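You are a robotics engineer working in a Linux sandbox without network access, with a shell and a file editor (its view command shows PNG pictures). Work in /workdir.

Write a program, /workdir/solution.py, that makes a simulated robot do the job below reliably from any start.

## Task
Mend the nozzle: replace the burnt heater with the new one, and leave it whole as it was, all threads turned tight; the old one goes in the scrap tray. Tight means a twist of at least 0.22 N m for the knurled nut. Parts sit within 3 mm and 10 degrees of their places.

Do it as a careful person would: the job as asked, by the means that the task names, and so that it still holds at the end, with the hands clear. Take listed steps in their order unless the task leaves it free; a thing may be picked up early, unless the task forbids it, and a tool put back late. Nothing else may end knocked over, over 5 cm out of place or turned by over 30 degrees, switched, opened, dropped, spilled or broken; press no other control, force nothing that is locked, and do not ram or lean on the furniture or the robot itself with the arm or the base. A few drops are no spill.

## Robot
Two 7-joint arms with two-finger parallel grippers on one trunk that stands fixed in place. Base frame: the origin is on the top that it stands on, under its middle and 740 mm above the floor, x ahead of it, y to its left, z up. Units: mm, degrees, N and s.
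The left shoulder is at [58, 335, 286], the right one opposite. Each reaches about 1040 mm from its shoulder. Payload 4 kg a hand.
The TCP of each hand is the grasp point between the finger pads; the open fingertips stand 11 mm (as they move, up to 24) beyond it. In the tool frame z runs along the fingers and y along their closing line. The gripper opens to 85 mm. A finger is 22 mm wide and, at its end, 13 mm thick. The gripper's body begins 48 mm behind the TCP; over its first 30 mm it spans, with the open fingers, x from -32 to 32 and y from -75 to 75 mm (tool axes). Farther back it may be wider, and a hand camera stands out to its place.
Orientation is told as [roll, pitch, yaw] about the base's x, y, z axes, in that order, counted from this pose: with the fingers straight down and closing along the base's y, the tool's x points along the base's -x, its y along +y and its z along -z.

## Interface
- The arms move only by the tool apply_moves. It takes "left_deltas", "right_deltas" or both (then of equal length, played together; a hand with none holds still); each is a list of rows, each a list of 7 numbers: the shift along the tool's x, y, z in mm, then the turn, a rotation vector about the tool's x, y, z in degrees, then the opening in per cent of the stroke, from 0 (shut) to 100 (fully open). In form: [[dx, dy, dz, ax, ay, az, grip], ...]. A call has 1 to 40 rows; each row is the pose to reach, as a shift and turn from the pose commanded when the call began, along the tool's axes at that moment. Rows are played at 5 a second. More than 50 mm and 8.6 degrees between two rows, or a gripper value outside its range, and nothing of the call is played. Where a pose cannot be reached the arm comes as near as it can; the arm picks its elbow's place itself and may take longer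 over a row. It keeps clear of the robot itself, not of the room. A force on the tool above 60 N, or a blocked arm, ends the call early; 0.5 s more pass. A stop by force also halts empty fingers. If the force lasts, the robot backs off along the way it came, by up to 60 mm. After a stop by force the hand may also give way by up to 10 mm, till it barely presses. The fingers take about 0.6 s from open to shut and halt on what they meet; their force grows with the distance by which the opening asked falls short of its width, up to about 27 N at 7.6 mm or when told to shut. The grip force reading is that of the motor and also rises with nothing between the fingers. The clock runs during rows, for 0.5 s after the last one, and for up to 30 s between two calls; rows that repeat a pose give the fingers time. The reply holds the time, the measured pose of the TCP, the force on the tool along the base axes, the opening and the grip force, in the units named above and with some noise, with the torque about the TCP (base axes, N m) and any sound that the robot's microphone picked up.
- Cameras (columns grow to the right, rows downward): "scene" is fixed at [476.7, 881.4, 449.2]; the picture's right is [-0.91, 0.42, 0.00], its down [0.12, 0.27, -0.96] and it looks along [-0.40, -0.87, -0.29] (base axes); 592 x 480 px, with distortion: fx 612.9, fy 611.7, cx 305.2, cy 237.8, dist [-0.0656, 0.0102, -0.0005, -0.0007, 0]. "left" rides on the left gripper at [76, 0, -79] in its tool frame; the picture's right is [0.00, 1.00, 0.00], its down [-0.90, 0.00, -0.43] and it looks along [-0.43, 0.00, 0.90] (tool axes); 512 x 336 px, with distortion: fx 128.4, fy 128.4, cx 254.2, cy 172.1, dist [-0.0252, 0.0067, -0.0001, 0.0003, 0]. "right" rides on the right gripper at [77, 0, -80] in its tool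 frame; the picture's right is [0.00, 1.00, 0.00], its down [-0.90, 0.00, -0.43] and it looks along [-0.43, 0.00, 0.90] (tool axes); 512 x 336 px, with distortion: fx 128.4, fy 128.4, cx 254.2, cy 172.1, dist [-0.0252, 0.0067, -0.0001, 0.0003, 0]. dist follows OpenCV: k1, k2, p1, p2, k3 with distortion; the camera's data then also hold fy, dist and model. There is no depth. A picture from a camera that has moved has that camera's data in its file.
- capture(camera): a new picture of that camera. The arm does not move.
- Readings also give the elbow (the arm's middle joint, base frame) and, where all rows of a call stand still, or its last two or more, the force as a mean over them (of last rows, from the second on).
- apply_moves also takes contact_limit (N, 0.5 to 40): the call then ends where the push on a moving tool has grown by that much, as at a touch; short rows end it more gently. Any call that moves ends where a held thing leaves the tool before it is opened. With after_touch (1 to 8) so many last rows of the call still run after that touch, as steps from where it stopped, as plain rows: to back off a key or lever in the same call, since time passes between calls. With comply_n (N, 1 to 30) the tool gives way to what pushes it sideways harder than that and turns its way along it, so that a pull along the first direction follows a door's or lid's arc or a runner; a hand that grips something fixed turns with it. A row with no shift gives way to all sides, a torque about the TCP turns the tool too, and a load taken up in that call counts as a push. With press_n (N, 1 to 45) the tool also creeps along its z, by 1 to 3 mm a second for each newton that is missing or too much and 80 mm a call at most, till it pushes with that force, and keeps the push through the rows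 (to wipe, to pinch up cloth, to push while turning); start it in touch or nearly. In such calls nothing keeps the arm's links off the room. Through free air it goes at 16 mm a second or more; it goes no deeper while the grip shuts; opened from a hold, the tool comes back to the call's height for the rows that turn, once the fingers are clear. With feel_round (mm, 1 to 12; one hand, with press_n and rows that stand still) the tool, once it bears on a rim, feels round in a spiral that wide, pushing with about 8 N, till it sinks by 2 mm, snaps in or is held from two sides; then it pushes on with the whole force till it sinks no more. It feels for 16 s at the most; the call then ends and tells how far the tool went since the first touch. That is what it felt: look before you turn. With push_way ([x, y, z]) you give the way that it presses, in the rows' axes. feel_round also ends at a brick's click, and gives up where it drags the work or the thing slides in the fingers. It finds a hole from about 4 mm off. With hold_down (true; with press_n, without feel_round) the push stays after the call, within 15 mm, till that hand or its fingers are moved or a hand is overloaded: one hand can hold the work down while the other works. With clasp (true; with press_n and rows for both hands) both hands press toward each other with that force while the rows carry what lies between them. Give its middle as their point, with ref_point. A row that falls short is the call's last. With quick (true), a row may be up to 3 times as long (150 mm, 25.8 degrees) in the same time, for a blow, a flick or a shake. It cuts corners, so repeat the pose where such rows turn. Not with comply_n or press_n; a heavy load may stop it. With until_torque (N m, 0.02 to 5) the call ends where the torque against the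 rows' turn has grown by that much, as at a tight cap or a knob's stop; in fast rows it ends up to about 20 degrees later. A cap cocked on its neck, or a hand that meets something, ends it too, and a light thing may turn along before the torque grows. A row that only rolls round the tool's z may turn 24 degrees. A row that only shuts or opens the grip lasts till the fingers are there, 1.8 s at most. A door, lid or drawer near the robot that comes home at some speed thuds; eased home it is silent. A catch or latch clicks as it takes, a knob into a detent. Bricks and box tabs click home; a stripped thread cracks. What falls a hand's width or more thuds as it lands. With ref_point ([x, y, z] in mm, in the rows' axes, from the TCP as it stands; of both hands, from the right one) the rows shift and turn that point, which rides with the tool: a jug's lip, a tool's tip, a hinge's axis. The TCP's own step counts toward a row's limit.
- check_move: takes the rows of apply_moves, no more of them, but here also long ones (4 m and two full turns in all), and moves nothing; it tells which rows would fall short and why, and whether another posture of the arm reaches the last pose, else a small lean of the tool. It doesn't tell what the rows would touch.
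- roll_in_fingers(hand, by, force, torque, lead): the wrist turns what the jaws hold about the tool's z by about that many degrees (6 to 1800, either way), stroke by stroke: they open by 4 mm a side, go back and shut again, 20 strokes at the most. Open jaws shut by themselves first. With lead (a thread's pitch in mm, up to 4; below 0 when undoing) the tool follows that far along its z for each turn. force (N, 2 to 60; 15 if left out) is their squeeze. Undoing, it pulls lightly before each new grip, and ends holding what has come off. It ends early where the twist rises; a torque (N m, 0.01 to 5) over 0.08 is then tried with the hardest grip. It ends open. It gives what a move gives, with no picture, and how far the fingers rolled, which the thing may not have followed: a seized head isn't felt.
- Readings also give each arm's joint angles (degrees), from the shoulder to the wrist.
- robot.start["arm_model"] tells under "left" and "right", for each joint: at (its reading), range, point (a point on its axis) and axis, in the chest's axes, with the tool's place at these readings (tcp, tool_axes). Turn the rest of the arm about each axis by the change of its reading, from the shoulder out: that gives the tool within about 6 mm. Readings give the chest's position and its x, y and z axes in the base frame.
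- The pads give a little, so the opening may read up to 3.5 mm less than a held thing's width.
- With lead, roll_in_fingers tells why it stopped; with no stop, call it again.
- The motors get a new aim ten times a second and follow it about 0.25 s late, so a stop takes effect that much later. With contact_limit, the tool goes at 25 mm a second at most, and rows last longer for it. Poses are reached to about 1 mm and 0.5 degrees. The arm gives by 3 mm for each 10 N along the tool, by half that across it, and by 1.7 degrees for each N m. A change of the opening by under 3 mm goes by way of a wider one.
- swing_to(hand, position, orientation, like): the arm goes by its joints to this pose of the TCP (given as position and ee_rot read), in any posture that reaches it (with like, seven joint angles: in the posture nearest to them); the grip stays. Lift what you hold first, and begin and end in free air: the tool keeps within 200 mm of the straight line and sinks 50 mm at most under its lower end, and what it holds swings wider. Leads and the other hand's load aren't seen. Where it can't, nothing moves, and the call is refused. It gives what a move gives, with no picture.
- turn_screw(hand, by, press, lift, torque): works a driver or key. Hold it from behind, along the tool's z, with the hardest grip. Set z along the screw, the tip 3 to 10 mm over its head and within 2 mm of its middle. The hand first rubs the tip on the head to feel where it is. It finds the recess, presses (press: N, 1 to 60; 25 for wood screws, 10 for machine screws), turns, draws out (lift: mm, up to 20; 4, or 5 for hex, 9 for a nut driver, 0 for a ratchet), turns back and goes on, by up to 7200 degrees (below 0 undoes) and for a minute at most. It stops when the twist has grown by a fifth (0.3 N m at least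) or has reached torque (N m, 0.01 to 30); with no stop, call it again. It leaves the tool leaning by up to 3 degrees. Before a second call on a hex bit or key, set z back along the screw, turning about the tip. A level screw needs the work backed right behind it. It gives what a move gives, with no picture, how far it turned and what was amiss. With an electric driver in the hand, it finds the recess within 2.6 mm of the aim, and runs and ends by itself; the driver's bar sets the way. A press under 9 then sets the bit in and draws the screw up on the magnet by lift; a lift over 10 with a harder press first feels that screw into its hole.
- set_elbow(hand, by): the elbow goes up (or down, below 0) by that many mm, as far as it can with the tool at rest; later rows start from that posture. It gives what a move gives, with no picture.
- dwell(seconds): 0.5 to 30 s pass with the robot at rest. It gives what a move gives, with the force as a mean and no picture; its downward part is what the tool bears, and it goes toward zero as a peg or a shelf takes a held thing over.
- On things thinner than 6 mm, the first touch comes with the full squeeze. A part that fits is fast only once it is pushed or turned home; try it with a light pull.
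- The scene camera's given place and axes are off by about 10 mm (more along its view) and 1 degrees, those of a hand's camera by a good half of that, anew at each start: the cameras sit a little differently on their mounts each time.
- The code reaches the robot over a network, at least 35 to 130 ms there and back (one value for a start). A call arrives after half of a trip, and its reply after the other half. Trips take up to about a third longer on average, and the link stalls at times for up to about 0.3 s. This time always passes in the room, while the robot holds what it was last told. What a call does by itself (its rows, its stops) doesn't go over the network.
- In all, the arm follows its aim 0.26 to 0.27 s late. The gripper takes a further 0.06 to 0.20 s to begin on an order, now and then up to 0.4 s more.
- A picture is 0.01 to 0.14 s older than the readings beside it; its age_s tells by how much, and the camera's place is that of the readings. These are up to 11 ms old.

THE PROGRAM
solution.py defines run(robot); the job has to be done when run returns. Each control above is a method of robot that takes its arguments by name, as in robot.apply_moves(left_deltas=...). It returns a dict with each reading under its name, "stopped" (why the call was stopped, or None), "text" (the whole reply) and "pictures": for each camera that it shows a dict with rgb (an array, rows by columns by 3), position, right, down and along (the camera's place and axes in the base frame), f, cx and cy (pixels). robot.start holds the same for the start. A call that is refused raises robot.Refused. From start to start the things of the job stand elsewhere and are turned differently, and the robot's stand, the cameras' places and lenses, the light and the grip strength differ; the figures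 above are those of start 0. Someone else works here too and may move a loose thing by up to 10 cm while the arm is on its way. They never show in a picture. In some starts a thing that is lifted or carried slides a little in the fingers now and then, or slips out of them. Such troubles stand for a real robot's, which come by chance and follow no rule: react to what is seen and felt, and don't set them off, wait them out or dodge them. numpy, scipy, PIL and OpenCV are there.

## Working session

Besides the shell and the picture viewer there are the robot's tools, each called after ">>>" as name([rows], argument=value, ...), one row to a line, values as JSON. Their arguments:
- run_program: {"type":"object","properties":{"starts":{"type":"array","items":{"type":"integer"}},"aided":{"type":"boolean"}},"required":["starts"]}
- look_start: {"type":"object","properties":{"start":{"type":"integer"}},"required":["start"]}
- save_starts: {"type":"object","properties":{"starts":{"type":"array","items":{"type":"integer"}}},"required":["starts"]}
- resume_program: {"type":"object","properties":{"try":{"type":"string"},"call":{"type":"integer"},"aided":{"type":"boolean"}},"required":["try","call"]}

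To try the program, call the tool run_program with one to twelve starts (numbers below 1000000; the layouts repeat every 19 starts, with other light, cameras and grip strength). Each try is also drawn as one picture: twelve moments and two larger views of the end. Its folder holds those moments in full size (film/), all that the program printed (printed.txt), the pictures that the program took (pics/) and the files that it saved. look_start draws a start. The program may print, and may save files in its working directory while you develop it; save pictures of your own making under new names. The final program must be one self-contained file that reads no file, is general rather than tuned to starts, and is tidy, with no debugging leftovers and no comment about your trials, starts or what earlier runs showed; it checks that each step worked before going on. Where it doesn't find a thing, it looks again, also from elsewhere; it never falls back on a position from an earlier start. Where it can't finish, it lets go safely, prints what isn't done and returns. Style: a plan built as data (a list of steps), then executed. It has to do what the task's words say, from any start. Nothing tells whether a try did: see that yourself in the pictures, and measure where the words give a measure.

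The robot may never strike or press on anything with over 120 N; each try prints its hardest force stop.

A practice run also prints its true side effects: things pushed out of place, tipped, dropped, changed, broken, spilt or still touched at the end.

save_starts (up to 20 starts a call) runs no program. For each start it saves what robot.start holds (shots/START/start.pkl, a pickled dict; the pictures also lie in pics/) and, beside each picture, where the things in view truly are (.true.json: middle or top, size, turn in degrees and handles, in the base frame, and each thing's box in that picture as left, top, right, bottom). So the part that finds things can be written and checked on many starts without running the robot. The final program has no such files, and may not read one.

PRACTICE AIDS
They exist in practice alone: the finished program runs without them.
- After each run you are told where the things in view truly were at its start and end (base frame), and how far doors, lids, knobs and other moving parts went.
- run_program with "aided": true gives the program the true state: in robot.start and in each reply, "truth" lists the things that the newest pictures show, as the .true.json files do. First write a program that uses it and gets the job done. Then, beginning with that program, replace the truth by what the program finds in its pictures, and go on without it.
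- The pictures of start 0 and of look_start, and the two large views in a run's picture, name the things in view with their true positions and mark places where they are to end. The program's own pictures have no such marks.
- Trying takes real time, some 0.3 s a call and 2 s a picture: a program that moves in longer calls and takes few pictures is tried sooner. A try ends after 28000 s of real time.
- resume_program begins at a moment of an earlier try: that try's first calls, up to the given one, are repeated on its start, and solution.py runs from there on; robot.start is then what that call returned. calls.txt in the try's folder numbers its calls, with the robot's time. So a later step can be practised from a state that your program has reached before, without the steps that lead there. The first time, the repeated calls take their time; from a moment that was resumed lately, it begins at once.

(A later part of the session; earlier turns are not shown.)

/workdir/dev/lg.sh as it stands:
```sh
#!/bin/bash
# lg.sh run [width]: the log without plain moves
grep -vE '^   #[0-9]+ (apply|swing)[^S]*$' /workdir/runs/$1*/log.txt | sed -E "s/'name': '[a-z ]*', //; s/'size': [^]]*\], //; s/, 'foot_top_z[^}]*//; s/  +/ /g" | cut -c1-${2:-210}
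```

```bash
cd /workdir; sed -n '/Step 12/,$p' runs/026_start33/log.txt | cut -c1-190 | grep -v "snap" | awk '/check \(/{c++; if(c>3) next} !/check \(/{c=0} {print}' | sed -n '22,75p'
```

```text
   #153 apply l t401/449 p[256.2 -106.5 59.1] r[0.1 -0.4 -19.9] F[-0.07 -0.07 0.43] T0.02 w40.9 q[81 42 24 100 157 -43 -26]  
   #154 apply l t404/453 p[256.3 -106.6 128.2] r[0.0 -0.4 -19.9] F[0.1 -0.4 -1.3] T0.02 w40.9 q[84 35 28 96 161 -53 -29]  
   #155 check (row 25: the arm would meet the robot's body; short by 5.0 mm and 7.0 
   #156 check (row 14: the arm would meet the robot's body; short by 11.0 mm and 12.
   #157 check (row 15: joint 6, 7 at its end (1 is at the shoulder); short by 13.0 m
== Trouble: the left arm did not get there: there is no clear way.
   #161 apply l t405/458 p[256.4 -106.9 128.7] r[0.1 -0.4 -19.9] F[-0.6 -0.6 -0.3] T-0.03 w40.9 q[84 35 28 96 161 -53 -29]  
move_from_hand left bench score 15 put [ 255.8 -106.4   59.1  -18.6   -0. ] 0.1s
   #163 apply l t407/460 p[256.9 -107.7 128.5] r[0.0 -0.3 -18.9] F[0.8 -0.4 -1.2] T0.02 w40.9 q[84 36 28 96 160 -53 -30]  
check_hold new heater at [ 256.  -107.4   69.4] err [-0.2  0.5 -0.6] yaw 0.7 tilt 0.3/0 change [ 0.  0.  0.  0.  0. -0.] [0.55, 0.58] 1.3s
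   #165 apply l t408/462 p[256.9 -107.7 128.7] r[0.0 -0.4 -18.9] F[-0.24 0.08 -1.08] T0.03 w40.9 q[84 36 28 96 160 -53 -30]  
   #166 apply l t413/467 p[256.5 -107.6 59.1] r[0.1 -0.3 -18.4] F[-0.7 0.0 -0.1] T0.03 w40.9 q[82 42 25 99 156 -44 -27] STOP 21: touch 
lower new heater above 0.0 4.9s
   #167 apply l t415/470 p[254.2 -106.6 128.0] r[0.1 -0.4 -18.4] F[-0.3 0.5 -0.1] T-0.01 w63.3 q[85 36 29 96 160 -53 -30]  
confirm True new heater at [ 255.9 -105.7   -0. ] err [-0.3  0.2 -0. ] yaw 1.0 tilt 0.0/0 moved [1.3 0.3 0. ] [0.61] 0.1s
next_move left post score 17 put [ 170.3 -249.8  109.  -130.2   -0. ] 0.1s
   #170 apply l t418/474 p[256.9 -107.0 128.2] r[-0.1 -0.3 29.8] F[0.0 -0.1 0.7] T-0.03 w63.3 q[92 39 42 96 150 -57 -70]  
confirm True new heater at [ 255.7 -105.9   -0. ] err [-0.6 -0.  -0. ] yaw 1.0 tilt 0.0/0 moved [-0.3 -0.2  0. ] [0.6] 0.1s
   #172 apply l t419/476 p[256.9 -106.9 128.0] r[-0.1 -0.3 29.8] F[-0.3 -0.5 -0.5] T0.02 w63.3 q[92 39 42 96 150 -57 -70]  
   #173 apply l t423/479 p[256.8 -107.0 58.2] r[0.0 -0.3 29.9] F[-0.1 0.3 0.7] T0.00 w63.3 q[90 45 38 100 145 -48 -65]  
   #174 apply l t424/481 p[256.5 -106.9 58.4] r[0.0 -0.3 29.8] F[-0.13 0.2 0.18] T0.01 w40.4 q[90 45 38 100 145 -48 -65]  
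   #175 apply l t426/484 p[255.1 -105.6 128.8] r[0.0 -0.3 29.8] F[0.6 0.0 -1.3] T0.00 w40.4 q[92 38 41 96 151 -56 -70]  
   #176 check (row 19: the arm would meet the robot's body; short by 5.0 mm and 5.0 
   #177 check (row 11: the arm would meet the robot's body; short by 9.0 mm and 10.0
   #178 check (row 12: joint 6, 7 at its end (1 is at the shoulder); short by 10.0 m
== Trouble: the left arm did not get there: there is no clear way.
move_from_hand left bench score 15 put [ 254.9 -106.    58.4   10.    -0. ] 0.1s
   #183 apply l t429/491 p[254.8 -107.4 127.7] r[0.0 -0.3 10.1] F[-0.4 0.3 -1.7] T0.02 w40.4 q[89 37 36 96 155 -55 -54]  
check_hold new heater at [ 254.9 -107.4   69.3] err [0.7 0.2 0.3] yaw 0.1 tilt 0.3/0 change [ 0.  0.  0. -0.  0. -0.] [0.6, 0.6] 1.2s
   #185 apply l t430/493 p[254.7 -107.4 127.6] r[0.0 -0.3 10.2] F[-0.1 -0.08 -1.24] T-0.01 w40.4 q[89 37 36 96 155 -55 -54]  
   #186 apply l t435/499 p[256.4 -107.1 58.4] r[-0.1 -0.3 10.2] F[0.1 -0.1 -0.2] T-0.04 w40.4 q[86 44 32 100 149 -46 -50] STOP 20: touch 
lower new heater above 0.0 5.1s
   #187 apply l t438/502 p[255.8 -107.6 129.7] r[-0.1 -0.3 10.1] F[0.2 0.0 -0.8] T-0.02 w63.6 q[89 37 37 96 154 -55 -53]  
confirm True new heater at [ 256.2 -106.5   -0. ] err [ 0.   0.1 -0. ] yaw -0.0 tilt 0.0/0 moved [ 1.5 -0.4  0. ] [0.62] 0.1s
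next_move left post score 9 put [ 170.3 -249.8  109.    89.8    0. ] 0.0s
   #189 check (row 20: the arm would meet the robot's body; short by 0.0 mm and 4.0 
   #190 check (row 21: the arm would meet the robot's body; short by 0.0 mm and 3.0 
   #191 check (row 22: the arm would meet the robot's body; short by 0.0 mm and 4.0 
== Trouble: the left arm did not get there: there is no clear way.
next_move left post score 8 put [ 170.3 -249.8  109.   -20.2   -0. ] 0.1s
   #196 apply l t443/511 p[256.8 -107.4 128.6] r[-0.2 0.0 120.1] F[0.1 0.0 -0.5] T-0.02 w63.6 q[103 48 64 96 134 -67 -146]  
   #197 set_e l t445/513 p[256.8 -107.6 128.7] r[-0.2 0.0 120.0] F[-0.3 1.5 -1.0] T0.01 w63.6 q[78 34 18 95 168 -52 -175]  
confirm True new heater at [ 256.1 -107.7   -0. ] err [-0.1 -1.  -0. ] yaw -0.0 tilt 0.0/0 moved [-0.1 -1.2  0. ] [0.51] 0.1s
   #199 apply l t446/515 p[256.4 -108.9 128.7] r[-0.2 0.0 119.9] F[0.4 0.1 0.1] T0.01 w63.6 q[78 35 18 95 167 -52 -175]  
   #200 apply l t450/518 p[257.2 -108.7 57.3] r[-0.2 0.0 119.9] F[1.3 0.3 0.8] T0.01 w63.6 q[90 46 40 99 143 -49 -154]  
   #201 apply l t452/520 p[257.2 -108.6 57.3] r[-0.2 0.0 119.9] F[0.02 -0.01 0.04] T-0.02 w40.2 q[90 46 40 99 143 -49 -154]  
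   #202 apply l t454/522 p[256.4 -108.7 128.7] r[-0.2 0.0 119.9] F[-0.6 0.3 -1.3] T-0.02 w40.2 q[95 41 48 96 146 -59 -156]  
   #204 apply l t460/529 p[168.0 -250.3 222.2] r[0.0 -0.1 -20.1] F[0.2 -0.6 -1.0] T-0.03 w40.2 q[94 44 32 61 158 -80 -46]  
check_hold new heater at [ 169.4 -250.8  164.9] err [-0.1  0.2 -0.1] yaw -0.1 tilt 0.1/0 change [ 0.  0.  0.  0. -0.  0.] [0.53, 0.56] 2.0s
   #206 apply l t461/532 p[168.2 -250.3 222.3] r[0.0 -0.1 -20.0] F[-0.14 -0.07 -1.45] T0.00 w40.2 q[94 44 32 61 158 -80 -46]  
   #207 apply l t467/540 p[168.9 -250.2 107.5] r[0.1 -0.1 -20.0] F[0.1 0.5 -1.1] T0.00 w40.1 q[94 50 30 71 155 -65 -43] STOP 28: touch 
lower new heater above 0.2 8.0s
   #208 apply l t468/541 p[169.2 -250.0 108.7] r[0.1 0.1 -20.1] F[-2.3 2.8 -1.4] T0.01 w40.1 q[94 50 30 71 155 -65 -42]  
   #209 apply l t470/544 p[169.9 -249.8 108.6] r[0.2 0.2 -14.0] F[-1.3 -0.3 -1.3] T-0.06 w39.7 q[94 51 32 70 154 -66 -48] STOP 9: the torque grew by the amount asked 
```

```bash
cd /workdir && bash dev/lg.sh 026_start1 250 | grep -v "^stroke" | sed -n '/Step 11/,$p' | grep -vE "snap" | head -70
```

```text
== Step 11: put the burnt heater in the scrap tray.
next_move left tray score 17 put [152.1 128.7 63. 120. -15. ] 0.4s
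 #96 apply l t264/311 p[172.2 -154.5 145.3] r[-1.3 -18.4 121.4] F[-1.5 1.3 0.7] T0.08 w23.5 q[82 47 16 68 -14 84 -7] STOP 12: the arm was blocked (hand on something outside) {'stops so far': 1}
== Trouble: the burnt heater did not come up: stopped in row 12 (left hand): the arm was blocked (hand on something outside); the commanded pose is now the measured one.
with_plug False burnt heater FALLEN mid=[-426.8 247.6 20.5] axis=[-0.62, -0.78, -0.0] truth={'centre': [159.0, -150.0, 75.0], 'yaw': -90.0, 'tilt': 0} 0.2s
locate burnt heater lost hand glimpse=[-426.8 247.6 20.5] [0.45, 0.1, 0.29, 0.41] 2.1s
== Trouble: the left arm did not get there: there is no clear way.
with_plug False burnt heater FALLEN mid=[-426.8 247.6 20.5] axis=[-0.62, -0.78, -0.0] truth={'centre': [159.0, -150.0, 75.0], 'yaw': -90.0, 'tilt': 0} 0.2s
locate burnt heater lost hand glimpse=[-426.8 247.6 20.5] [0.45, 0.1, 0.29, 0.41] 2.1s
== Trouble: the left arm did not get there: there is no clear way.
with_plug False burnt heater FALLEN mid=[-426.8 247.6 20.5] axis=[-0.62, -0.78, -0.0] truth={'centre': [159.0, -150.0, 75.0], 'yaw': -90.0, 'tilt': 0} 0.2s
locate burnt heater lost hand glimpse=[-426.8 247.6 20.5] [0.45, 0.1, 0.29, 0.41] 2.1s
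 #107 set_e l t353/453 p[-375.9 185.7 159.5] r[0.0 30.1 -49.9] F[0.3 0.0 0.6] T0.04 w65.5 q[-28 -30 -162 106 -48 59 125] {'stops so far': 1}
with_plug False burnt heater FALLEN mid=[ 170. -149.4 75.6] axis=[-0.0, 0.0, -1.0] truth={'centre': [159.0, -150.0, 75.0], 'yaw': -90.0, 'tilt': 0} 0.5s
locate burnt heater lost hand glimpse=[ 170. -149.4 75.6] [0.25, 0.31, 0.24, 0.41] 4.4s
== Trouble: the left arm did not get there: there is no clear way.
with_plug False burnt heater FALLEN mid=[ 170. -149.4 75.6] axis=[-0.0, 0.0, -1.0] truth={'centre': [159.0, -150.0, 75.0], 'yaw': -90.0, 'tilt': 0} 0.5s
locate burnt heater lost hand glimpse=[ 170. -149.4 75.6] [0.1, 0.29, 0.27, 0.41] 4.5s
 #115 set_e l t418/536 p[137.2 -110.1 161.1] r[-0.1 -30.0 -50.1] F[-0.1 -0.4 0.3] T-0.02 w65.1 q[72 22 -28 124 69 33 75] {'stops so far': 1}
with_plug False burnt heater FALLEN mid=[ 170. -149.4 75.6] axis=[-0.0, 0.0, -1.0] truth={'centre': [159.0, -150.0, 75.0], 'yaw': -90.0, 'tilt': 0} 0.8s
locate burnt heater lost hand glimpse=[ 170. -149.4 75.6] [0.26, 0.2, 0.2, 0.45] 6.3s
with_plug True burnt heater at [ 170. -149.4 50. ] err [-0.5 0.6 0. ] yaw 0.6 tilt 0.0/0 1.1s
locate burnt heater at [ 170. -149.4 50. ] err [-0.5 0.6 0. ] yaw 0.6 tilt 0.0/0 post glimpse=[ 170. -149.4 74.4] [0.32, 0.18, 0.19, 0.49] 6.8s
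next_move left tray score 17 put [152.1 128.7 63. 120. -15. ] 0.4s
check_hold burnt heater at [147.3 131.8 73.9] err [-0.2 0.8 -0.1] yaw 0.6 tilt 0.1/0 change [-0. 0. 0. 0. 0. -0.] [0.5, 0.51] 1.2s
confirm True scrap tray at [150.5 130.4 -0. ] err [ 0.5 0.4 -0. ] yaw -0.0 tilt 0.0/0 moved [ 0.7 -2.4 0. ] [0.54] 0.1s
 #130 apply l t460/587 p[154.9 130.1 64.4] r[-0.1 -15.0 120.0] F[0.3 0.9 -0.3] T0.01 w40.8 q[62 28 -2 133 0 35 -4] STOP 19: touch {'stops so far': 1}
lower burnt heater above 0.0 4.9s
confirm True burnt heater at [152.7 134.4 4. ] err [ 0.2 0.4 -0. ] yaw 0.6 tilt 0.0/0 moved [2.9 1.7 0. ] [0.56] 0.1s
confirm True scrap tray at [150.8 130.5 -0. ] err [ 0.8 0.5 -0. ] yaw 0.3 tilt 0.0/0 moved [0.4 0.1 0. ] [0.63] 0.1s
== Step 12: fit the new heater.
next_move left post score 19 put [ 170. -149.4 109. -16.5 -0. ] 0.0s
confirm True new heater at [ 200.1 -351.5 0. ] err [-0.7 0.7 0. ] yaw -4.3 tilt 0.0/0 moved [-0.2 -1.1 0. ] [0.53] 0.1s
check_hold new heater at [ 168.4 -147.1 164. ] err [ 0.9 0.1 -1. ] yaw -3.9 tilt 0.1/0 change [ 0. 0. 0. -0. 0. 0.] [0.54, 0.56] 1.3s
 #144 apply l t488/623 p[171.3 -151.0 108.9] r[0.0 0.0 -16.5] F[1.0 0.0 0.2] T0.02 w39.7 q[58 41 -31 92 25 53 99] STOP 27: touch {'stops so far': 1}
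lower new heater above 0.5 8.3s
 #146 apply l t490/627 p[171.5 -151.0 110.3] r[0.5 0.0 -13.7] F[-1.0 1.4 -1.2] T0.03 w39.7 q[58 41 -30 92 24 54 96] STOP 6: the torque grew by the amount asked {'stops so far': 1}
 #148 apply l t493/630 p[170.8 -150.2 111.7] r[-0.5 -0.6 -17.2] F[0.8 -0.9 -1.3] T0.04 w39.7 q[58 41 -31 93 26 53 99] STOP 4: the torque grew by the amount asked {'stops so far': 1}
 #150 apply l t495/633 p[170.8 -150.3 108.4] r[-0.2 0.1 -15.6] F[1.9 -2.2 -1.6] T0.01 w39.7 q[58 41 -31 93 25 53 98] STOP 5: touch {'stops so far': 1}
lower new heater above 0.0 2.0s
feel_fork ok 10.5s
== Step 13: refit the heat guard.
next_move left post score 25 put [ 170. -149.4 109. -130. -0. ] 0.1s
confirm True guard at [ 206.4 -268.7 0. ] err [0.4 0.3 0. ] yaw 0.2 tilt 0.0/0 moved [0. 0.7 0. ] [0.5] 0.1s
check_hold guard at [ 170.9 -150. 162.9] err [-0.1 0. -0.1] yaw 0.1 tilt 0.1/0 change [0. 0. 0. 0. 0. 0.] [0.48, 0.48] 1.5s
 #163 apply l t525/667 p[170.0 -149.4 108.5] r[-0.1 -0.1 -130.1] F[-0.6 0.2 -0.1] T0.01 w51.2 q[93 38 25 94 -20 52 -110] STOP 28: touch {'stops so far': 1}
lower guard above 0.0 7.7s
== Step 14: refit the clamp ring.
next_move left post score 25 put [ 170. -149.4 132.4 30. -0. ] 0.0s
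confirm True ring at [ 61.2 -149.8 -0. ] err [ 0.2 0.2 -0.5] yaw -4.8 tilt 0.0/0 moved [-0.1 0.1 0. ] [0.6] 0.1s
== Trouble: the ring did not come up: None.
locate ring lost hand glimpse=[ 58.6 -148.9 3.9] [0.58, 0.58, 0.28] 1.0s
locate ring lost hand glimpse=[ 58.8 -148.8 3.9] [0.67, 0.67, 0.32] 1.9s
locate ring at [ 59. -149. 0.] err [-0. 0. -0.5] yaw -7.9 tilt 0.0/0 bench glimpse=[ 59. -149. 3.9] [0.67, 0.67, 0.29] 2.9s
next_move left post score 25 put [ 170. -149.4 132.4 30. -0. ] 0.0s
confirm True ring at [ 58.9 -149.2 0. ] err [-0.1 -0.2 -0.5] yaw -7.9 tilt 0.0/0 moved [-0. -0.2 0. ] [0.59] 0.1s
check_hold ring at [ 170.9 -149.2 163.3] err [-0.1 -0.2 -0.2] yaw -7.9 tilt 0.2/0 change [ 0. 0. 0. 0. -0. -0.] [0.65, 0.65] 1.2s
 #192 apply l t583/728 p[169.9 -149.7 132.1] r[-0.1 -0.2 30.1] F[-0.5 1.0 0.8] T0.01 w51.4 q[64 37 -21 92 16 54 60] STOP 17: touch {'stops so far': 1}
lower ring above -0.1 5.0s
== Step 15: screw the nut on tight.
next_move left post score 25 put [ 170. -149.4 149.8 -130. -0. ] 0.0s
confirm True nut at [170.5 -28.3 -0. ] err [ 0.5 0.7 -0.5] yaw 5.0 tilt 0.0/0 moved [ 0.1 -0.2 0. ] [0.59] 0.1s
check_hold nut at [ 169.8 -149.6 164. ] err [ 0.8 0.4 -0.5] yaw 5.1 tilt 0.1/0 change [0. 0. 0. 0. 0. 0.] [0.54, 0.54] 1.2s
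 #205 apply l t607/755 p[168.7 -150.7 159.9] r[0.0 -0.1 -129.9] F[0.8 0.7 -0.3] T-0.03 w35.4 q[92 34 24 90 -15 59 -114] STOP 9: touch {'stops so far': 1}
lower nut above 9.7 2.9s
 #208 apply l t611/760 p[170.0 -150.1 150.1] r[0.0 -0.2 -129.9] F[-1.4 -2.4 0.6] T0.02 w35.4 q[92 34 23 92 -16 57 -114] STOP 9: touch {'stops so far': 1}
lower nut above -0.1 3.0s
 #230 apply l t698/866 p[169.4 -149.9 143.5] r[0.2 -0.2 -174.9] F[-0.2 -1.0 0.1] T0.06 w35.7 q[111 44 58 93 -41 66 -48] STOP 3: the torque grew by the amount asked {'stops so far': 1}
 #232 apply l t702/872 p[170.3 -149.8 143.7] r[0.3 -0.2 -172.6] F[0.5 -1.4 -0.4] T-0.33 w35.3 q[110 44 58 93 -41 66 -50] STOP 4: the torque grew by the amount asked {'stops so far': 1}
== Step 16: take the hands away.
```

```bash
cd /workdir && sed -n '/Step 12/,$p' runs/026_start33/log.txt | cut -c1-170 | grep -v "snap" | head -22; echo ...; sed -n '/Step 13/,$p' runs/026_start33/log.txt | cut -c1-170 | grep -v "snap" | awk '/check \(/{c++; if(c>1) next} !/check \(/{c=0} {print}' | tail -42
```

```text
== Step 12: fit the new heater.
next_move left bench score -7 put [ 247.7 -102.    54.6  150.    45. ] 1.0s
   #134 apply l t360/394 p[144.8 -531.2 123.7] r[-0.3 44.8 59.9] F[-0.1 -0.1 0.6] T-0.02 w63.3 q[67 73 -28 35 -9 44 56]  
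confirm True new heater at [ 139.3 -537.2    0. ] err [-0.   0.1  0. ] yaw 0.6 tilt 0.0/0 moved [-0.5  0.2  0. ] [0.49] 0.1s
   #136 apply l t361/396 p[144.3 -531.6 125.0] r[-0.4 44.8 59.9] F[0.6 -0.4 0.7] T-0.01 w63.3 q[67 73 -28 35 -9 44 56]  
   #137 apply l t365/399 p[145.1 -530.9 54.7] r[-0.3 44.8 59.9] F[-0.7 -0.1 0.3] T-0.03 w63.3 q[66 78 -30 36 -9 39 60]  
   #138 apply l t366/400 p[145.0 -531.1 55.2] r[-0.5 44.8 59.8] F[0.02 0.07 0.01] T0.01 w40.2 q[66 78 -30 36 -9 39 60]  
   #139 apply l t369/403 p[144.9 -530.3 121.8] r[-0.5 44.8 59.8] F[0.4 -0.7 -1.2] T-0.04 w40.2 q[67 73 -29 35 -9 44 56]  
   #141 apply l t378/421 p[248.0 -101.1 126.6] r[0.1 45.1 150.0] F[0.3 0.5 -2.4] T0.02 w40.2 q[45 61 -74 128 105 95 -142]  
   #142 set_e l t381/425 p[247.9 -101.4 126.9] r[0.1 45.1 150.0] F[1.0 -0.6 -1.8] T-0.01 w40.2 q[77 34 -18 129 100 48 -152]  
check_hold new heater at [ 257.  -106.7   74.3] err [ 1.6 -1.   2.3] yaw 0.6 tilt 0.7/1 change [ 2.2 -0.3  2.6 -0.1 -0.6 -0. ] [0.39, 0.5] 1.4s
   #144 apply l t382/428 p[246.4 -100.9 123.9] r[-0.3 44.6 149.7] F[-0.2 -0.1 -1.8] T-0.02 w40.2 q[77 34 -18 129 100 48 -151]  
   #145 apply l t386/433 p[247.7 -101.9 55.5] r[-0.3 44.7 149.8] F[-0.6 0.1 -0.3] T-0.01 w40.2 q[77 46 -17 130 112 53 -166] STOP 18: touch 
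lower new heater above 2.8 5.5s
   #146 apply l t389/436 p[246.6 -102.6 125.6] r[-0.2 44.7 149.8] F[0.7 -0.6 -0.3] T0.01 w62.9 q[76 34 -19 129 99 48 -150]  
confirm True new heater at [ 255.5 -106.4   -0. ] err [ 0.2  0.3 -0. ] yaw 0.6 tilt 0.0/0 moved [ 0.8 -0.4  0. ] [0.49] 0.1s
next_move left post score 23 put [ 170.3 -249.8  109.  -178.8    0. ] 0.1s
   #149 apply l t395/443 p[256.2 -107.6 129.7] r[0.0 -0.4 -20.0] F[0.5 -0.5 0.1] T-0.02 w62.9 q[83 35 26 96 162 -53 -30]  
confirm True new heater at [ 255.1 -105.9   -0. ] err [-0.2  0.8 -0. ] yaw 0.6 tilt 0.0/0 moved [-0.4  0.5  0. ] [0.61] 0.2s
   #151 apply l t396/445 p[255.7 -106.7 129.7] r[0.1 -0.3 -19.9] F[0.0 -0.9 0.7] T0.02 w62.9 q[83 35 27 96 161 -53 -30]  
   #152 apply l t400/448 p[256.4 -106.5 58.7] r[0.1 -0.3 -19.9] F[-0.9 0.3 -0.1] T0.01 w62.9 q[81 42 24 100 157 -43 -26]  
   #153 apply l t401/449 p[256.2 -106.5 59.1] r[0.1 -0.4 -19.9] F[-0.07 -0.07 0.43] T0.02 w40.9 q[81 42 24 100 157 -43 -26]  
...
move_from_hand left bench score 125 put [  36.9 -198.8   60.1  -60.   -15. ] 0.2s
   #285 apply l t562/686 p[38.6 -199.0 132.0] r[-0.4 -15.2 -59.9] F[-0.6 0.1 -0.5] T0.00 w51.3 q[117 35 30 100 166 -37 -24]  
check_hold guard at [  39.9 -202.    71.9] err [-0.1  0.  -0.1] yaw -0.0 tilt 0.4/0 change [ 0. -0.  0.  0.  0.  0.] [0.44, 0.46] 1.3s
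   #287 apply l t563/689 p[38.7 -199.0 131.9] r[-0.4 -15.2 -59.9] F[-0.11 -0.08 -0.95] T-0.03 w51.3 q[117 35 30 100 166 -37 -24]  
   #288 apply l t567/694 p[38.5 -198.7 60.2] r[-0.4 -15.1 -59.9] F[-0.6 1.0 -0.8] T0.02 w51.3 q[109 41 17 103 174 -25 -32] STOP 20: touch 
lower guard above 0.1 5.7s
   #289 apply l t570/696 p[38.2 -200.0 131.0] r[-0.4 -15.2 -59.9] F[0.6 0.6 1.3] T-0.03 w74.1 q[118 35 31 100 165 -37 -22]  
confirm True guard at [  41.4 -201.7   -0. ] err [ 0.4  0.3 -0. ] yaw 0.0 tilt 0.0/0 moved [ 3.  -0.3  0. ] [0.44] 0.1s
   #292 apply l t579/705 p[479.7 446.7 375.2] r[0.1 -6.7 120.7] F[-0.3 -0.3 -0.4] T-0.04 w85.3 q[33 36 88 74 149 -100 -74]  
   #293 apply l t585/710 p[-26.3 672.6 447.3] r[0.2 -0.3 -90.3] F[-0.5 0.9 0.6] T-0.03 w85.3 q[-45 31 108 76 149 -112 -126]  
   #294 apply l t586/711 p[-26.0 672.8 447.2] r[0.1 -0.3 -90.3] F[-0.16 0.11 -0.03] T0.01 w85.3 q[-45 31 108 76 149 -112 -126]  
   #295 REFUSED swing_to it found no way there; nothing moved
== Trouble: the left arm cannot get out of the way.
next_move left bench score 5 put [  18.5 -175.9   59.1 -160.   -15. ] 1.4s
   #297 apply l t597/721 p[487.3 134.1 341.5] r[0.4 -9.9 53.4] F[0.0 0.2 0.6] T0.02 w74.3 q[71 32 72 76 158 -87 -57]  
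   #298 apply l t603/726 p[39.4 -200.9 124.4] r[-0.2 -14.8 -59.6] F[-0.5 -0.6 -0.2] T0.00 w74.3 q[117 36 30 99 165 -37 -23]  
== Trouble: the left arm did not get there: the arm fell short.
next_move left bench score 1 put [  20.4 -175.2   57.7 -160.   -30. ] 1.4s
   #299 check (row 2: the arm would meet the robot's body; short by 13.0 mm and 14.0
== Trouble: the left arm did not get there: there is no clear way.
next_move left bench score 1 put [  19.9 -174.2   57.7   30.    30. ] 1.3s
   #305 check (row 3: the arm would meet the robot's body; short by 5.0 mm and 10.0 
   #307 apply l t614/753 p[43.9 -192.5 129.9] r[0.1 30.1 79.7] F[-0.6 0.6 -0.1] T0.00 w74.3 q[122 34 48 120 94 -32 -90]  
confirm True guard at [  40.8 -202.    -0. ] err [-0.2 -0.  -0. ] yaw 0.0 tilt 0.0/0 moved [-0.6 -0.4  0. ] [0.41] 0.1s
   #309 apply l t616/755 p[42.3 -196.8 128.9] r[0.1 30.1 80.1] F[0.2 -0.5 0.4] T-0.05 w74.3 q[122 34 48 119 94 -31 -91]  
   #310 apply l t619/758 p[43.4 -195.5 58.9] r[-0.3 29.8 80.0] F[-0.3 -0.6 0.0] T0.02 w74.3 q[115 42 38 122 71 -30 -69]  
   #311 apply l t621/759 p[43.3 -195.8 59.1] r[-0.3 29.9 80.1] F[0.15 0.04 0.82] T0.02 w51.8 q[115 42 38 122 71 -30 -69]  
   #312 apply l t623/762 p[42.2 -197.2 129.3] r[-0.3 29.9 80.1] F[0.4 0.3 -1.8] T-0.01 w51.8 q[116 32 38 119 98 -25 -94]  
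   #314 apply l t625/765 p[21.5 -175.6 129.1] r[-0.1 29.8 29.9] F[0.1 -0.4 -1.1] T-0.01 w51.8 q[98 36 31 106 117 -55 -59]  
check_hold guard at [  16.  -178.9   70. ] err [ 0.   0.1 -0. ] yaw -0.1 tilt 0.2/0 change [-0. -0.  0.  0.  0. -0.] [0.41, 0.45] 1.2s
   #316 apply l t626/767 p[19.2 -173.9 129.6] r[-0.1 29.8 30.0] F[-0.1 -0.4 -1.8] T0.01 w51.8 q[99 36 31 107 117 -54 -59]  
   #317 apply l t631/771 p[18.5 -173.5 59.3] r[-0.1 30.2 30.0] F[-0.3 0.2 -0.1] T0.01 w51.8 q[95 44 27 109 107 -50 -47] STOP 20: touch 
lower guard above 0.2 4.4s
   #318 apply l t634/774 p[20.5 -171.4 130.0] r[-0.1 30.2 30.0] F[-0.8 -1.0 -0.2] T-0.01 w74.6 q[98 36 30 107 117 -54 -58]  
confirm True guard at [  12.8 -176.8   -0. ] err [-0.2  0.2 -0. ] yaw 0.0 tilt 0.0/0 moved [-1.7  0.5  0. ] [0.36] 0.1s
next_move left post score 24 put [ 170.3 -249.8  109.   179.8    0. ] 0.1s
   #320 check (row 11: the arm would meet the robot's body; short by 0.0 mm and 7.0 
== Trouble: the left arm did not get there: there is no clear way.
   #327 apply l t644/786 p[453.6 466.1 383.5] r[0.2 13.1 166.3] F[-0.4 -0.9 -0.4] T0.01 w85.3 q[39 18 88 89 151 -84 -118]  
   #328 apply l t645/786 p[455.1 465.8 398.9] r[0.1 13.0 166.2] F[-0.7 0.5 0.1] T0.02 w73.9 q[39 18 88 86 151 -87 -119]  
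   #329 swing l t659/795 p[-30.0 670.0 449.8] r[0.0 0.1 -90.1] F[-0.1 0.8 0.1] T0.00 w73.9 q[-102 6 4 74 0 100 16]  
== Not done: refit the heat guard; refit the clamp ring; screw the nut on tight; take the hands away.
```

```bash
cd /workdir && sed -n '/Step 11/,/Step 12/p' runs/026_start1/log.txt | cut -c1-200 | grep -E "^ +#" | head -34; grep -B6 -A3 "ring did not" runs/026_start1/log.txt | cut -c1-180;  bash dev/lg.sh 026_start27 200 | grep -v "^stroke" | sed -n '/Step 12/,/Step 13/p' | grep -vE "snap"
```

```text
   #92 apply l t252/302 p[172.5 -152.7 222.5] r[0.3 -15.0 120.1] F[0.7 -0.2 0.2] T0.00 w63.7 q[83 40 18 67 -14 90 -6]  
   #93 apply l t253/302 p[172.5 -152.8 222.1] r[0.3 -15.1 120.0] F[0.16 -0.14 -0.26] T0.03 w63.7 q[83 40 18 66 -14 90 -6]  
   #94 apply l t259/306 p[171.7 -153.0 108.1] r[0.3 -15.1 120.0] F[-0.2 -0.4 0.7] T0.02 w63.0 q[83 47 17 76 -16 74 -4]  
   #95 apply l t260/307 p[171.7 -153.1 108.4] r[0.1 -15.1 120.0] F[0.13 -0.01 0.22] T0.01 w40.9 q[84 47 17 76 -16 74 -4]  
   #96 apply l t264/311 p[172.2 -154.5 145.3] r[-1.3 -18.4 121.4] F[-1.5 1.3 0.7] T0.08 w23.5 q[82 47 16 68 -14 84 -7] STOP 12: the arm was blocked (hand on something outside) {'stops so far': 1}
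   #97 apply l t266/312 p[171.9 -154.7 145.5] r[-1.5 -18.6 121.5] F[0.04 0.26 -0.15] T-0.02 w72.3 q[82 48 16 68 -14 85 -7]  {'stops so far': 1}
   #98 apply l t267/313 p[172.5 -155.1 187.4] r[-1.5 -18.6 121.5] F[-0.3 -0.3 -0.5] T-0.04 w72.3 q[82 45 16 64 -13 90 -8]  {'stops so far': 1}
   #99 snap018_left
   #101 apply l t306/395 p[381.1 583.4 398.3] r[-0.3 -3.8 -151.8] F[-0.3 0.9 -0.3] T0.00 w85.4 q[-4 19 50 72 -13 98 24]  {'stops so far': 1}
   #102 apply l t307/396 p[381.1 583.3 400.7] r[-0.3 -3.7 -151.8] F[0.0 -0.6 -0.2] T0.00 w72.4 q[-4 19 50 72 -13 99 24]  {'stops so far': 1}
   #103 swing l t313/400 p[-30.4 670.0 450.1] r[0.4 0.0 -90.0] F[0.4 0.1 0.1] T0.00 w72.4 q[-102 6 4 74 -1 100 16]  {'stops so far': 1}
   #105 apply l t345/447 p[73.2 50.3 408.2] r[0.0 25.3 88.7] F[0.3 -0.1 0.3] T0.00 w65.5 q[-8 -39 -30 110 -43 95 66]  {'stops so far': 1}
   #106 apply l t351/451 p[-376.3 186.6 159.4] r[-0.2 29.9 -50.0] F[0.5 0.0 -0.8] T0.02 w65.5 q[0 -46 -113 105 -69 85 141]  {'stops so far': 1}
   #107 set_e l t353/453 p[-375.9 185.7 159.5] r[0.0 30.1 -49.9] F[0.3 0.0 0.6] T0.04 w65.5 q[-28 -30 -162 106 -48 59 125]  {'stops so far': 1}
   #108 snap019_left
   #110 apply l t392/512 p[355.8 240.6 502.4] r[0.2 13.7 147.3] F[-0.3 0.2 -0.2] T-0.01 w85.1 q[-76 21 -123 78 21 99 -8]  {'stops so far': 1}
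   #111 apply l t398/516 p[-29.3 670.2 450.2] r[0.1 0.0 -90.0] F[-0.1 -0.5 0.9] T-0.02 w85.1 q[-158 31 -100 73 32 110 -21]  {'stops so far': 1}
   #113 apply l t411/530 p[360.9 19.9 304.6] r[0.0 -24.6 8.7] F[0.4 0.2 -0.5] T0.00 w65.1 q[9 39 -90 99 62 93 66]  {'stops so far': 1}
   #114 apply l t415/534 p[137.2 -110.0 160.7] r[-0.1 -30.0 -50.1] F[0.4 -0.6 0.1] T0.02 w65.1 q[43 50 -83 124 88 75 63]  {'stops so far': 1}
   #115 set_e l t418/536 p[137.2 -110.1 161.1] r[-0.1 -30.0 -50.1] F[-0.1 -0.4 0.3] T-0.02 w65.1 q[72 22 -28 124 69 33 75]  {'stops so far': 1}
   #116 snap020_left
   #118 apply l t427/549 p[122.3 -166.7 162.0] r[0.1 -30.2 20.0] F[-0.8 0.2 -0.3] T0.02 w65.1 q[89 45 -18 78 38 81 43]  {'stops so far': 1}
   #119 snap021_left
   #121 apply l t439/564 p[171.8 -153.6 223.7] r[-0.1 -15.0 120.1] F[-0.2 0.2 -0.6] T-0.03 w63.7 q[73 40 -4 66 -2 89 -16]  {'stops so far': 1}
   #122 apply l t440/565 p[171.7 -153.7 223.8] r[-0.1 -15.0 120.0] F[0.0 -0.14 0.32] T0.00 w63.7 q[73 40 -4 66 -2 89 -16]  {'stops so far': 1}
   #123 apply l t445/569 p[171.6 -153.1 109.9] r[-0.1 -15.1 120.0] F[0.0 -0.3 0.0] T0.02 w63.7 q[72 47 -4 75 -1 73 -15]  {'stops so far': 1}
   #124 apply l t447/571 p[171.8 -153.6 110.4] r[-0.1 -15.0 120.0] F[-0.07 0.21 0.22] T0.00 w40.8 q[72 47 -4 75 -1 73 -15]  {'stops so far': 1}
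   #125 apply l t450/574 p[172.0 -153.6 224.7] r[-0.1 -14.9 120.0] F[0.6 -0.8 -0.8] T0.03 w40.8 q[72 40 -5 65 -1 89 -16]  {'stops so far': 1}
   #127 apply l t454/579 p[149.4 127.9 134.3] r[-0.1 -14.9 120.0] F[-0.4 -0.3 -1.5] T-0.02 w40.8 q[62 16 -2 128 -1 50 -4]  {'stops so far': 1}
   #128 snap022_left
   #129 apply l t455/582 p[152.9 128.3 134.0] r[-0.1 -15.0 120.0] F[0.4 0.0 -1.8] T0.00 w40.8 q[62 17 -2 128 0 50 -4]  {'stops so far': 1}
   #130 apply l t460/587 p[154.9 130.1 64.4] r[-0.1 -15.0 120.0] F[0.3 0.9 -0.3] T0.01 w40.8 q[62 28 -2 133 0 35 -4] STOP 19: touch {'stops so far': 1}
   #131 apply l t462/590 p[154.6 130.8 134.7] r[-0.1 -14.8 120.0] F[0.3 0.1 0.2] T-0.03 w63.1 q[61 16 -3 128 0 50 -4]  {'stops so far': 1}
   #132 snap023_left
   #167 snap028_left
confirm True ring at [  61.2 -149.8   -0. ] err [ 0.2  0.2 -0.5] yaw -4.8 tilt 0.0/0 moved [-0.1  0.1  0. ] [0.6] 0.1s
   #168 apply l t536/676 p[61.2 -148.8 92.0] r[0.0 -0.1 29.9] F[0.1 0.0 -0.7] T0.03 w74.4 q[77 39 -20 97 17 47 45]  {'stops so far': 1}
   #169 apply l t540/678 p[61.4 -149.6 22.6] r[0.0 -0.2 29.8] F[-0.1 0.6 -0.2] T0.00 w74.4 q[79 46 -17 99 21 38 43]  {'stops so far': 1}
   #170 apply l t542/680 p[61.5 -149.5 22.5] r[0.0 -0.1 29.9] F[0.06 0.14 0.23] T-0.01 w51.8 q[79 46 -17 99 21 38 43]  {'stops so far': 1}
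   #171 apply l t544/683 p[59.9 -149.6 92.8] r[-0.1 -0.1 29.9] F[0.1 0.0 0.7] T-0.02 w40.9 q[77 39 -21 96 18 48 45]  {'stops so far': 1}
== Trouble: the ring did not come up: None.
   #172 apply l t546/684 p[60.0 -149.4 92.2] r[0.0 -0.1 29.9] F[0.05 -0.16 0.11] T0.00 w72.3 q[77 39 -21 96 18 48 45]  {'stops so far': 1}
   #173 apply l t547/685 p[60.2 -149.3 94.1] r[0.0 -0.1 29.9] F[-0.3 0.0 0.8] T0.05 w72.3 q[76 39 -21 96 18 48 45]  {'stops so far': 1}
   #174 snap029_left
== Step 12: fit the new heater.
next_move right post score 4 put [169.9 249.8 109. -93.5 -0. ] 0.1s
confirm True new heater at [114.4 18.3 0. ] err [0.2 0.3 0. ] yaw -2.1 tilt 0.0/0 moved [-0.3 0.6 0. ] [0.58] 0.1s
 #136 check (row 15: the arm would meet the other arm; short by 10.0 mm and 0.0 de
 #137 check (row 19: the arm would meet the other arm; short by 11.0 mm and 0.0 de
 #138 check (row 23: the arm would meet the other arm; short by 11.0 mm and 0.0 de
 #139 check (row 15: the arm would meet the other arm; short by 9.0 mm and 0.0 deg
 #140 check (row 18: the arm would meet the other arm; short by 16.0 mm and 0.0 de
 #141 check (row 12: the arm would meet the other arm; short by 6.0 mm and 0.0 deg
== Trouble: the right arm did not get there: there is no clear way.
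move_from_hand right bench score 30 put [ 50.5 153. 58.7 -143.9 -0. ] 0.3s
check_hold new heater at [ 51.7 152.6 71. ] err [-0.1 0. 0. ] yaw -3.0 tilt 0.2/0 change [0. 0. 0. 0. 0. 0.] [0.55, 0.56] 1.4s
 #147 apply r t345/389 p[50.9 153.6 58.7] r[-0.1 0.2 -143.9] F[0.0 -1.2 0.1] T-0.01 w40.9 q[110 43 30 99 -28 46 -31] STOP 19: touch 
lower new heater above -0.0 5.6s
confirm True new heater at [ 50.3 152.8 0. ] err [ 0.5 -0.7 0. ] yaw -3.0 tilt 0.0/0 moved [-0.2 -0.2 0. ] [0.58] 0.1s
next_move right post score 18 put [ 169.9 249.8 109. -169.6 0. ] 0.0s
confirm True new heater at [ 50.1 152.5 0. ] err [ 0.3 -1.1 0. ] yaw -3.0 tilt 0.0/0 moved [-0.2 -0.4 0. ] [0.57] 0.1s
check_hold new heater at [170.7 249.8 164.3] err [0.2 0.2 0.3] yaw -2.6 tilt 0.1/0 change [ 0. 0. 0. 0. -0. -0.] [0.52, 0.53] 1.4s
 #161 apply r t371/422 p[170.4 250.6 108.3] r[-0.2 0.0 -169.7] F[0.6 -0.3 0.7] T-0.05 w40.4 q[91 49 23 71 -20 64 -56] STOP 28: touch 
lower new heater above 0.3 9.0s
 #163 apply r t373/425 p[170.4 250.1 109.4] r[-0.3 0.1 -169.1] F[0.4 -0.4 -1.1] T-0.01 w40.4 q[91 49 23 71 -19 63 -55] STOP 4: the torque grew by the amount asked 
 #165 apply r t375/429 p[170.6 249.8 110.9] r[0.3 0.1 -173.2] F[-0.1 -0.5 -1.1] T0.07 w40.4 q[91 49 24 70 -20 64 -59] STOP 7: the torque grew by the amount asked 
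 #167 apply r t378/432 p[170.4 250.1 108.1] r[-0.2 0.0 -171.2] F[0.6 1.2 0.2] T0.02 w40.4 q[91 49 23 71 -20 64 -57] STOP 5: touch 
lower new heater above 0.1 1.9s
feel_fork ok 10.1s
== Step 13: refit the heat guard.
```

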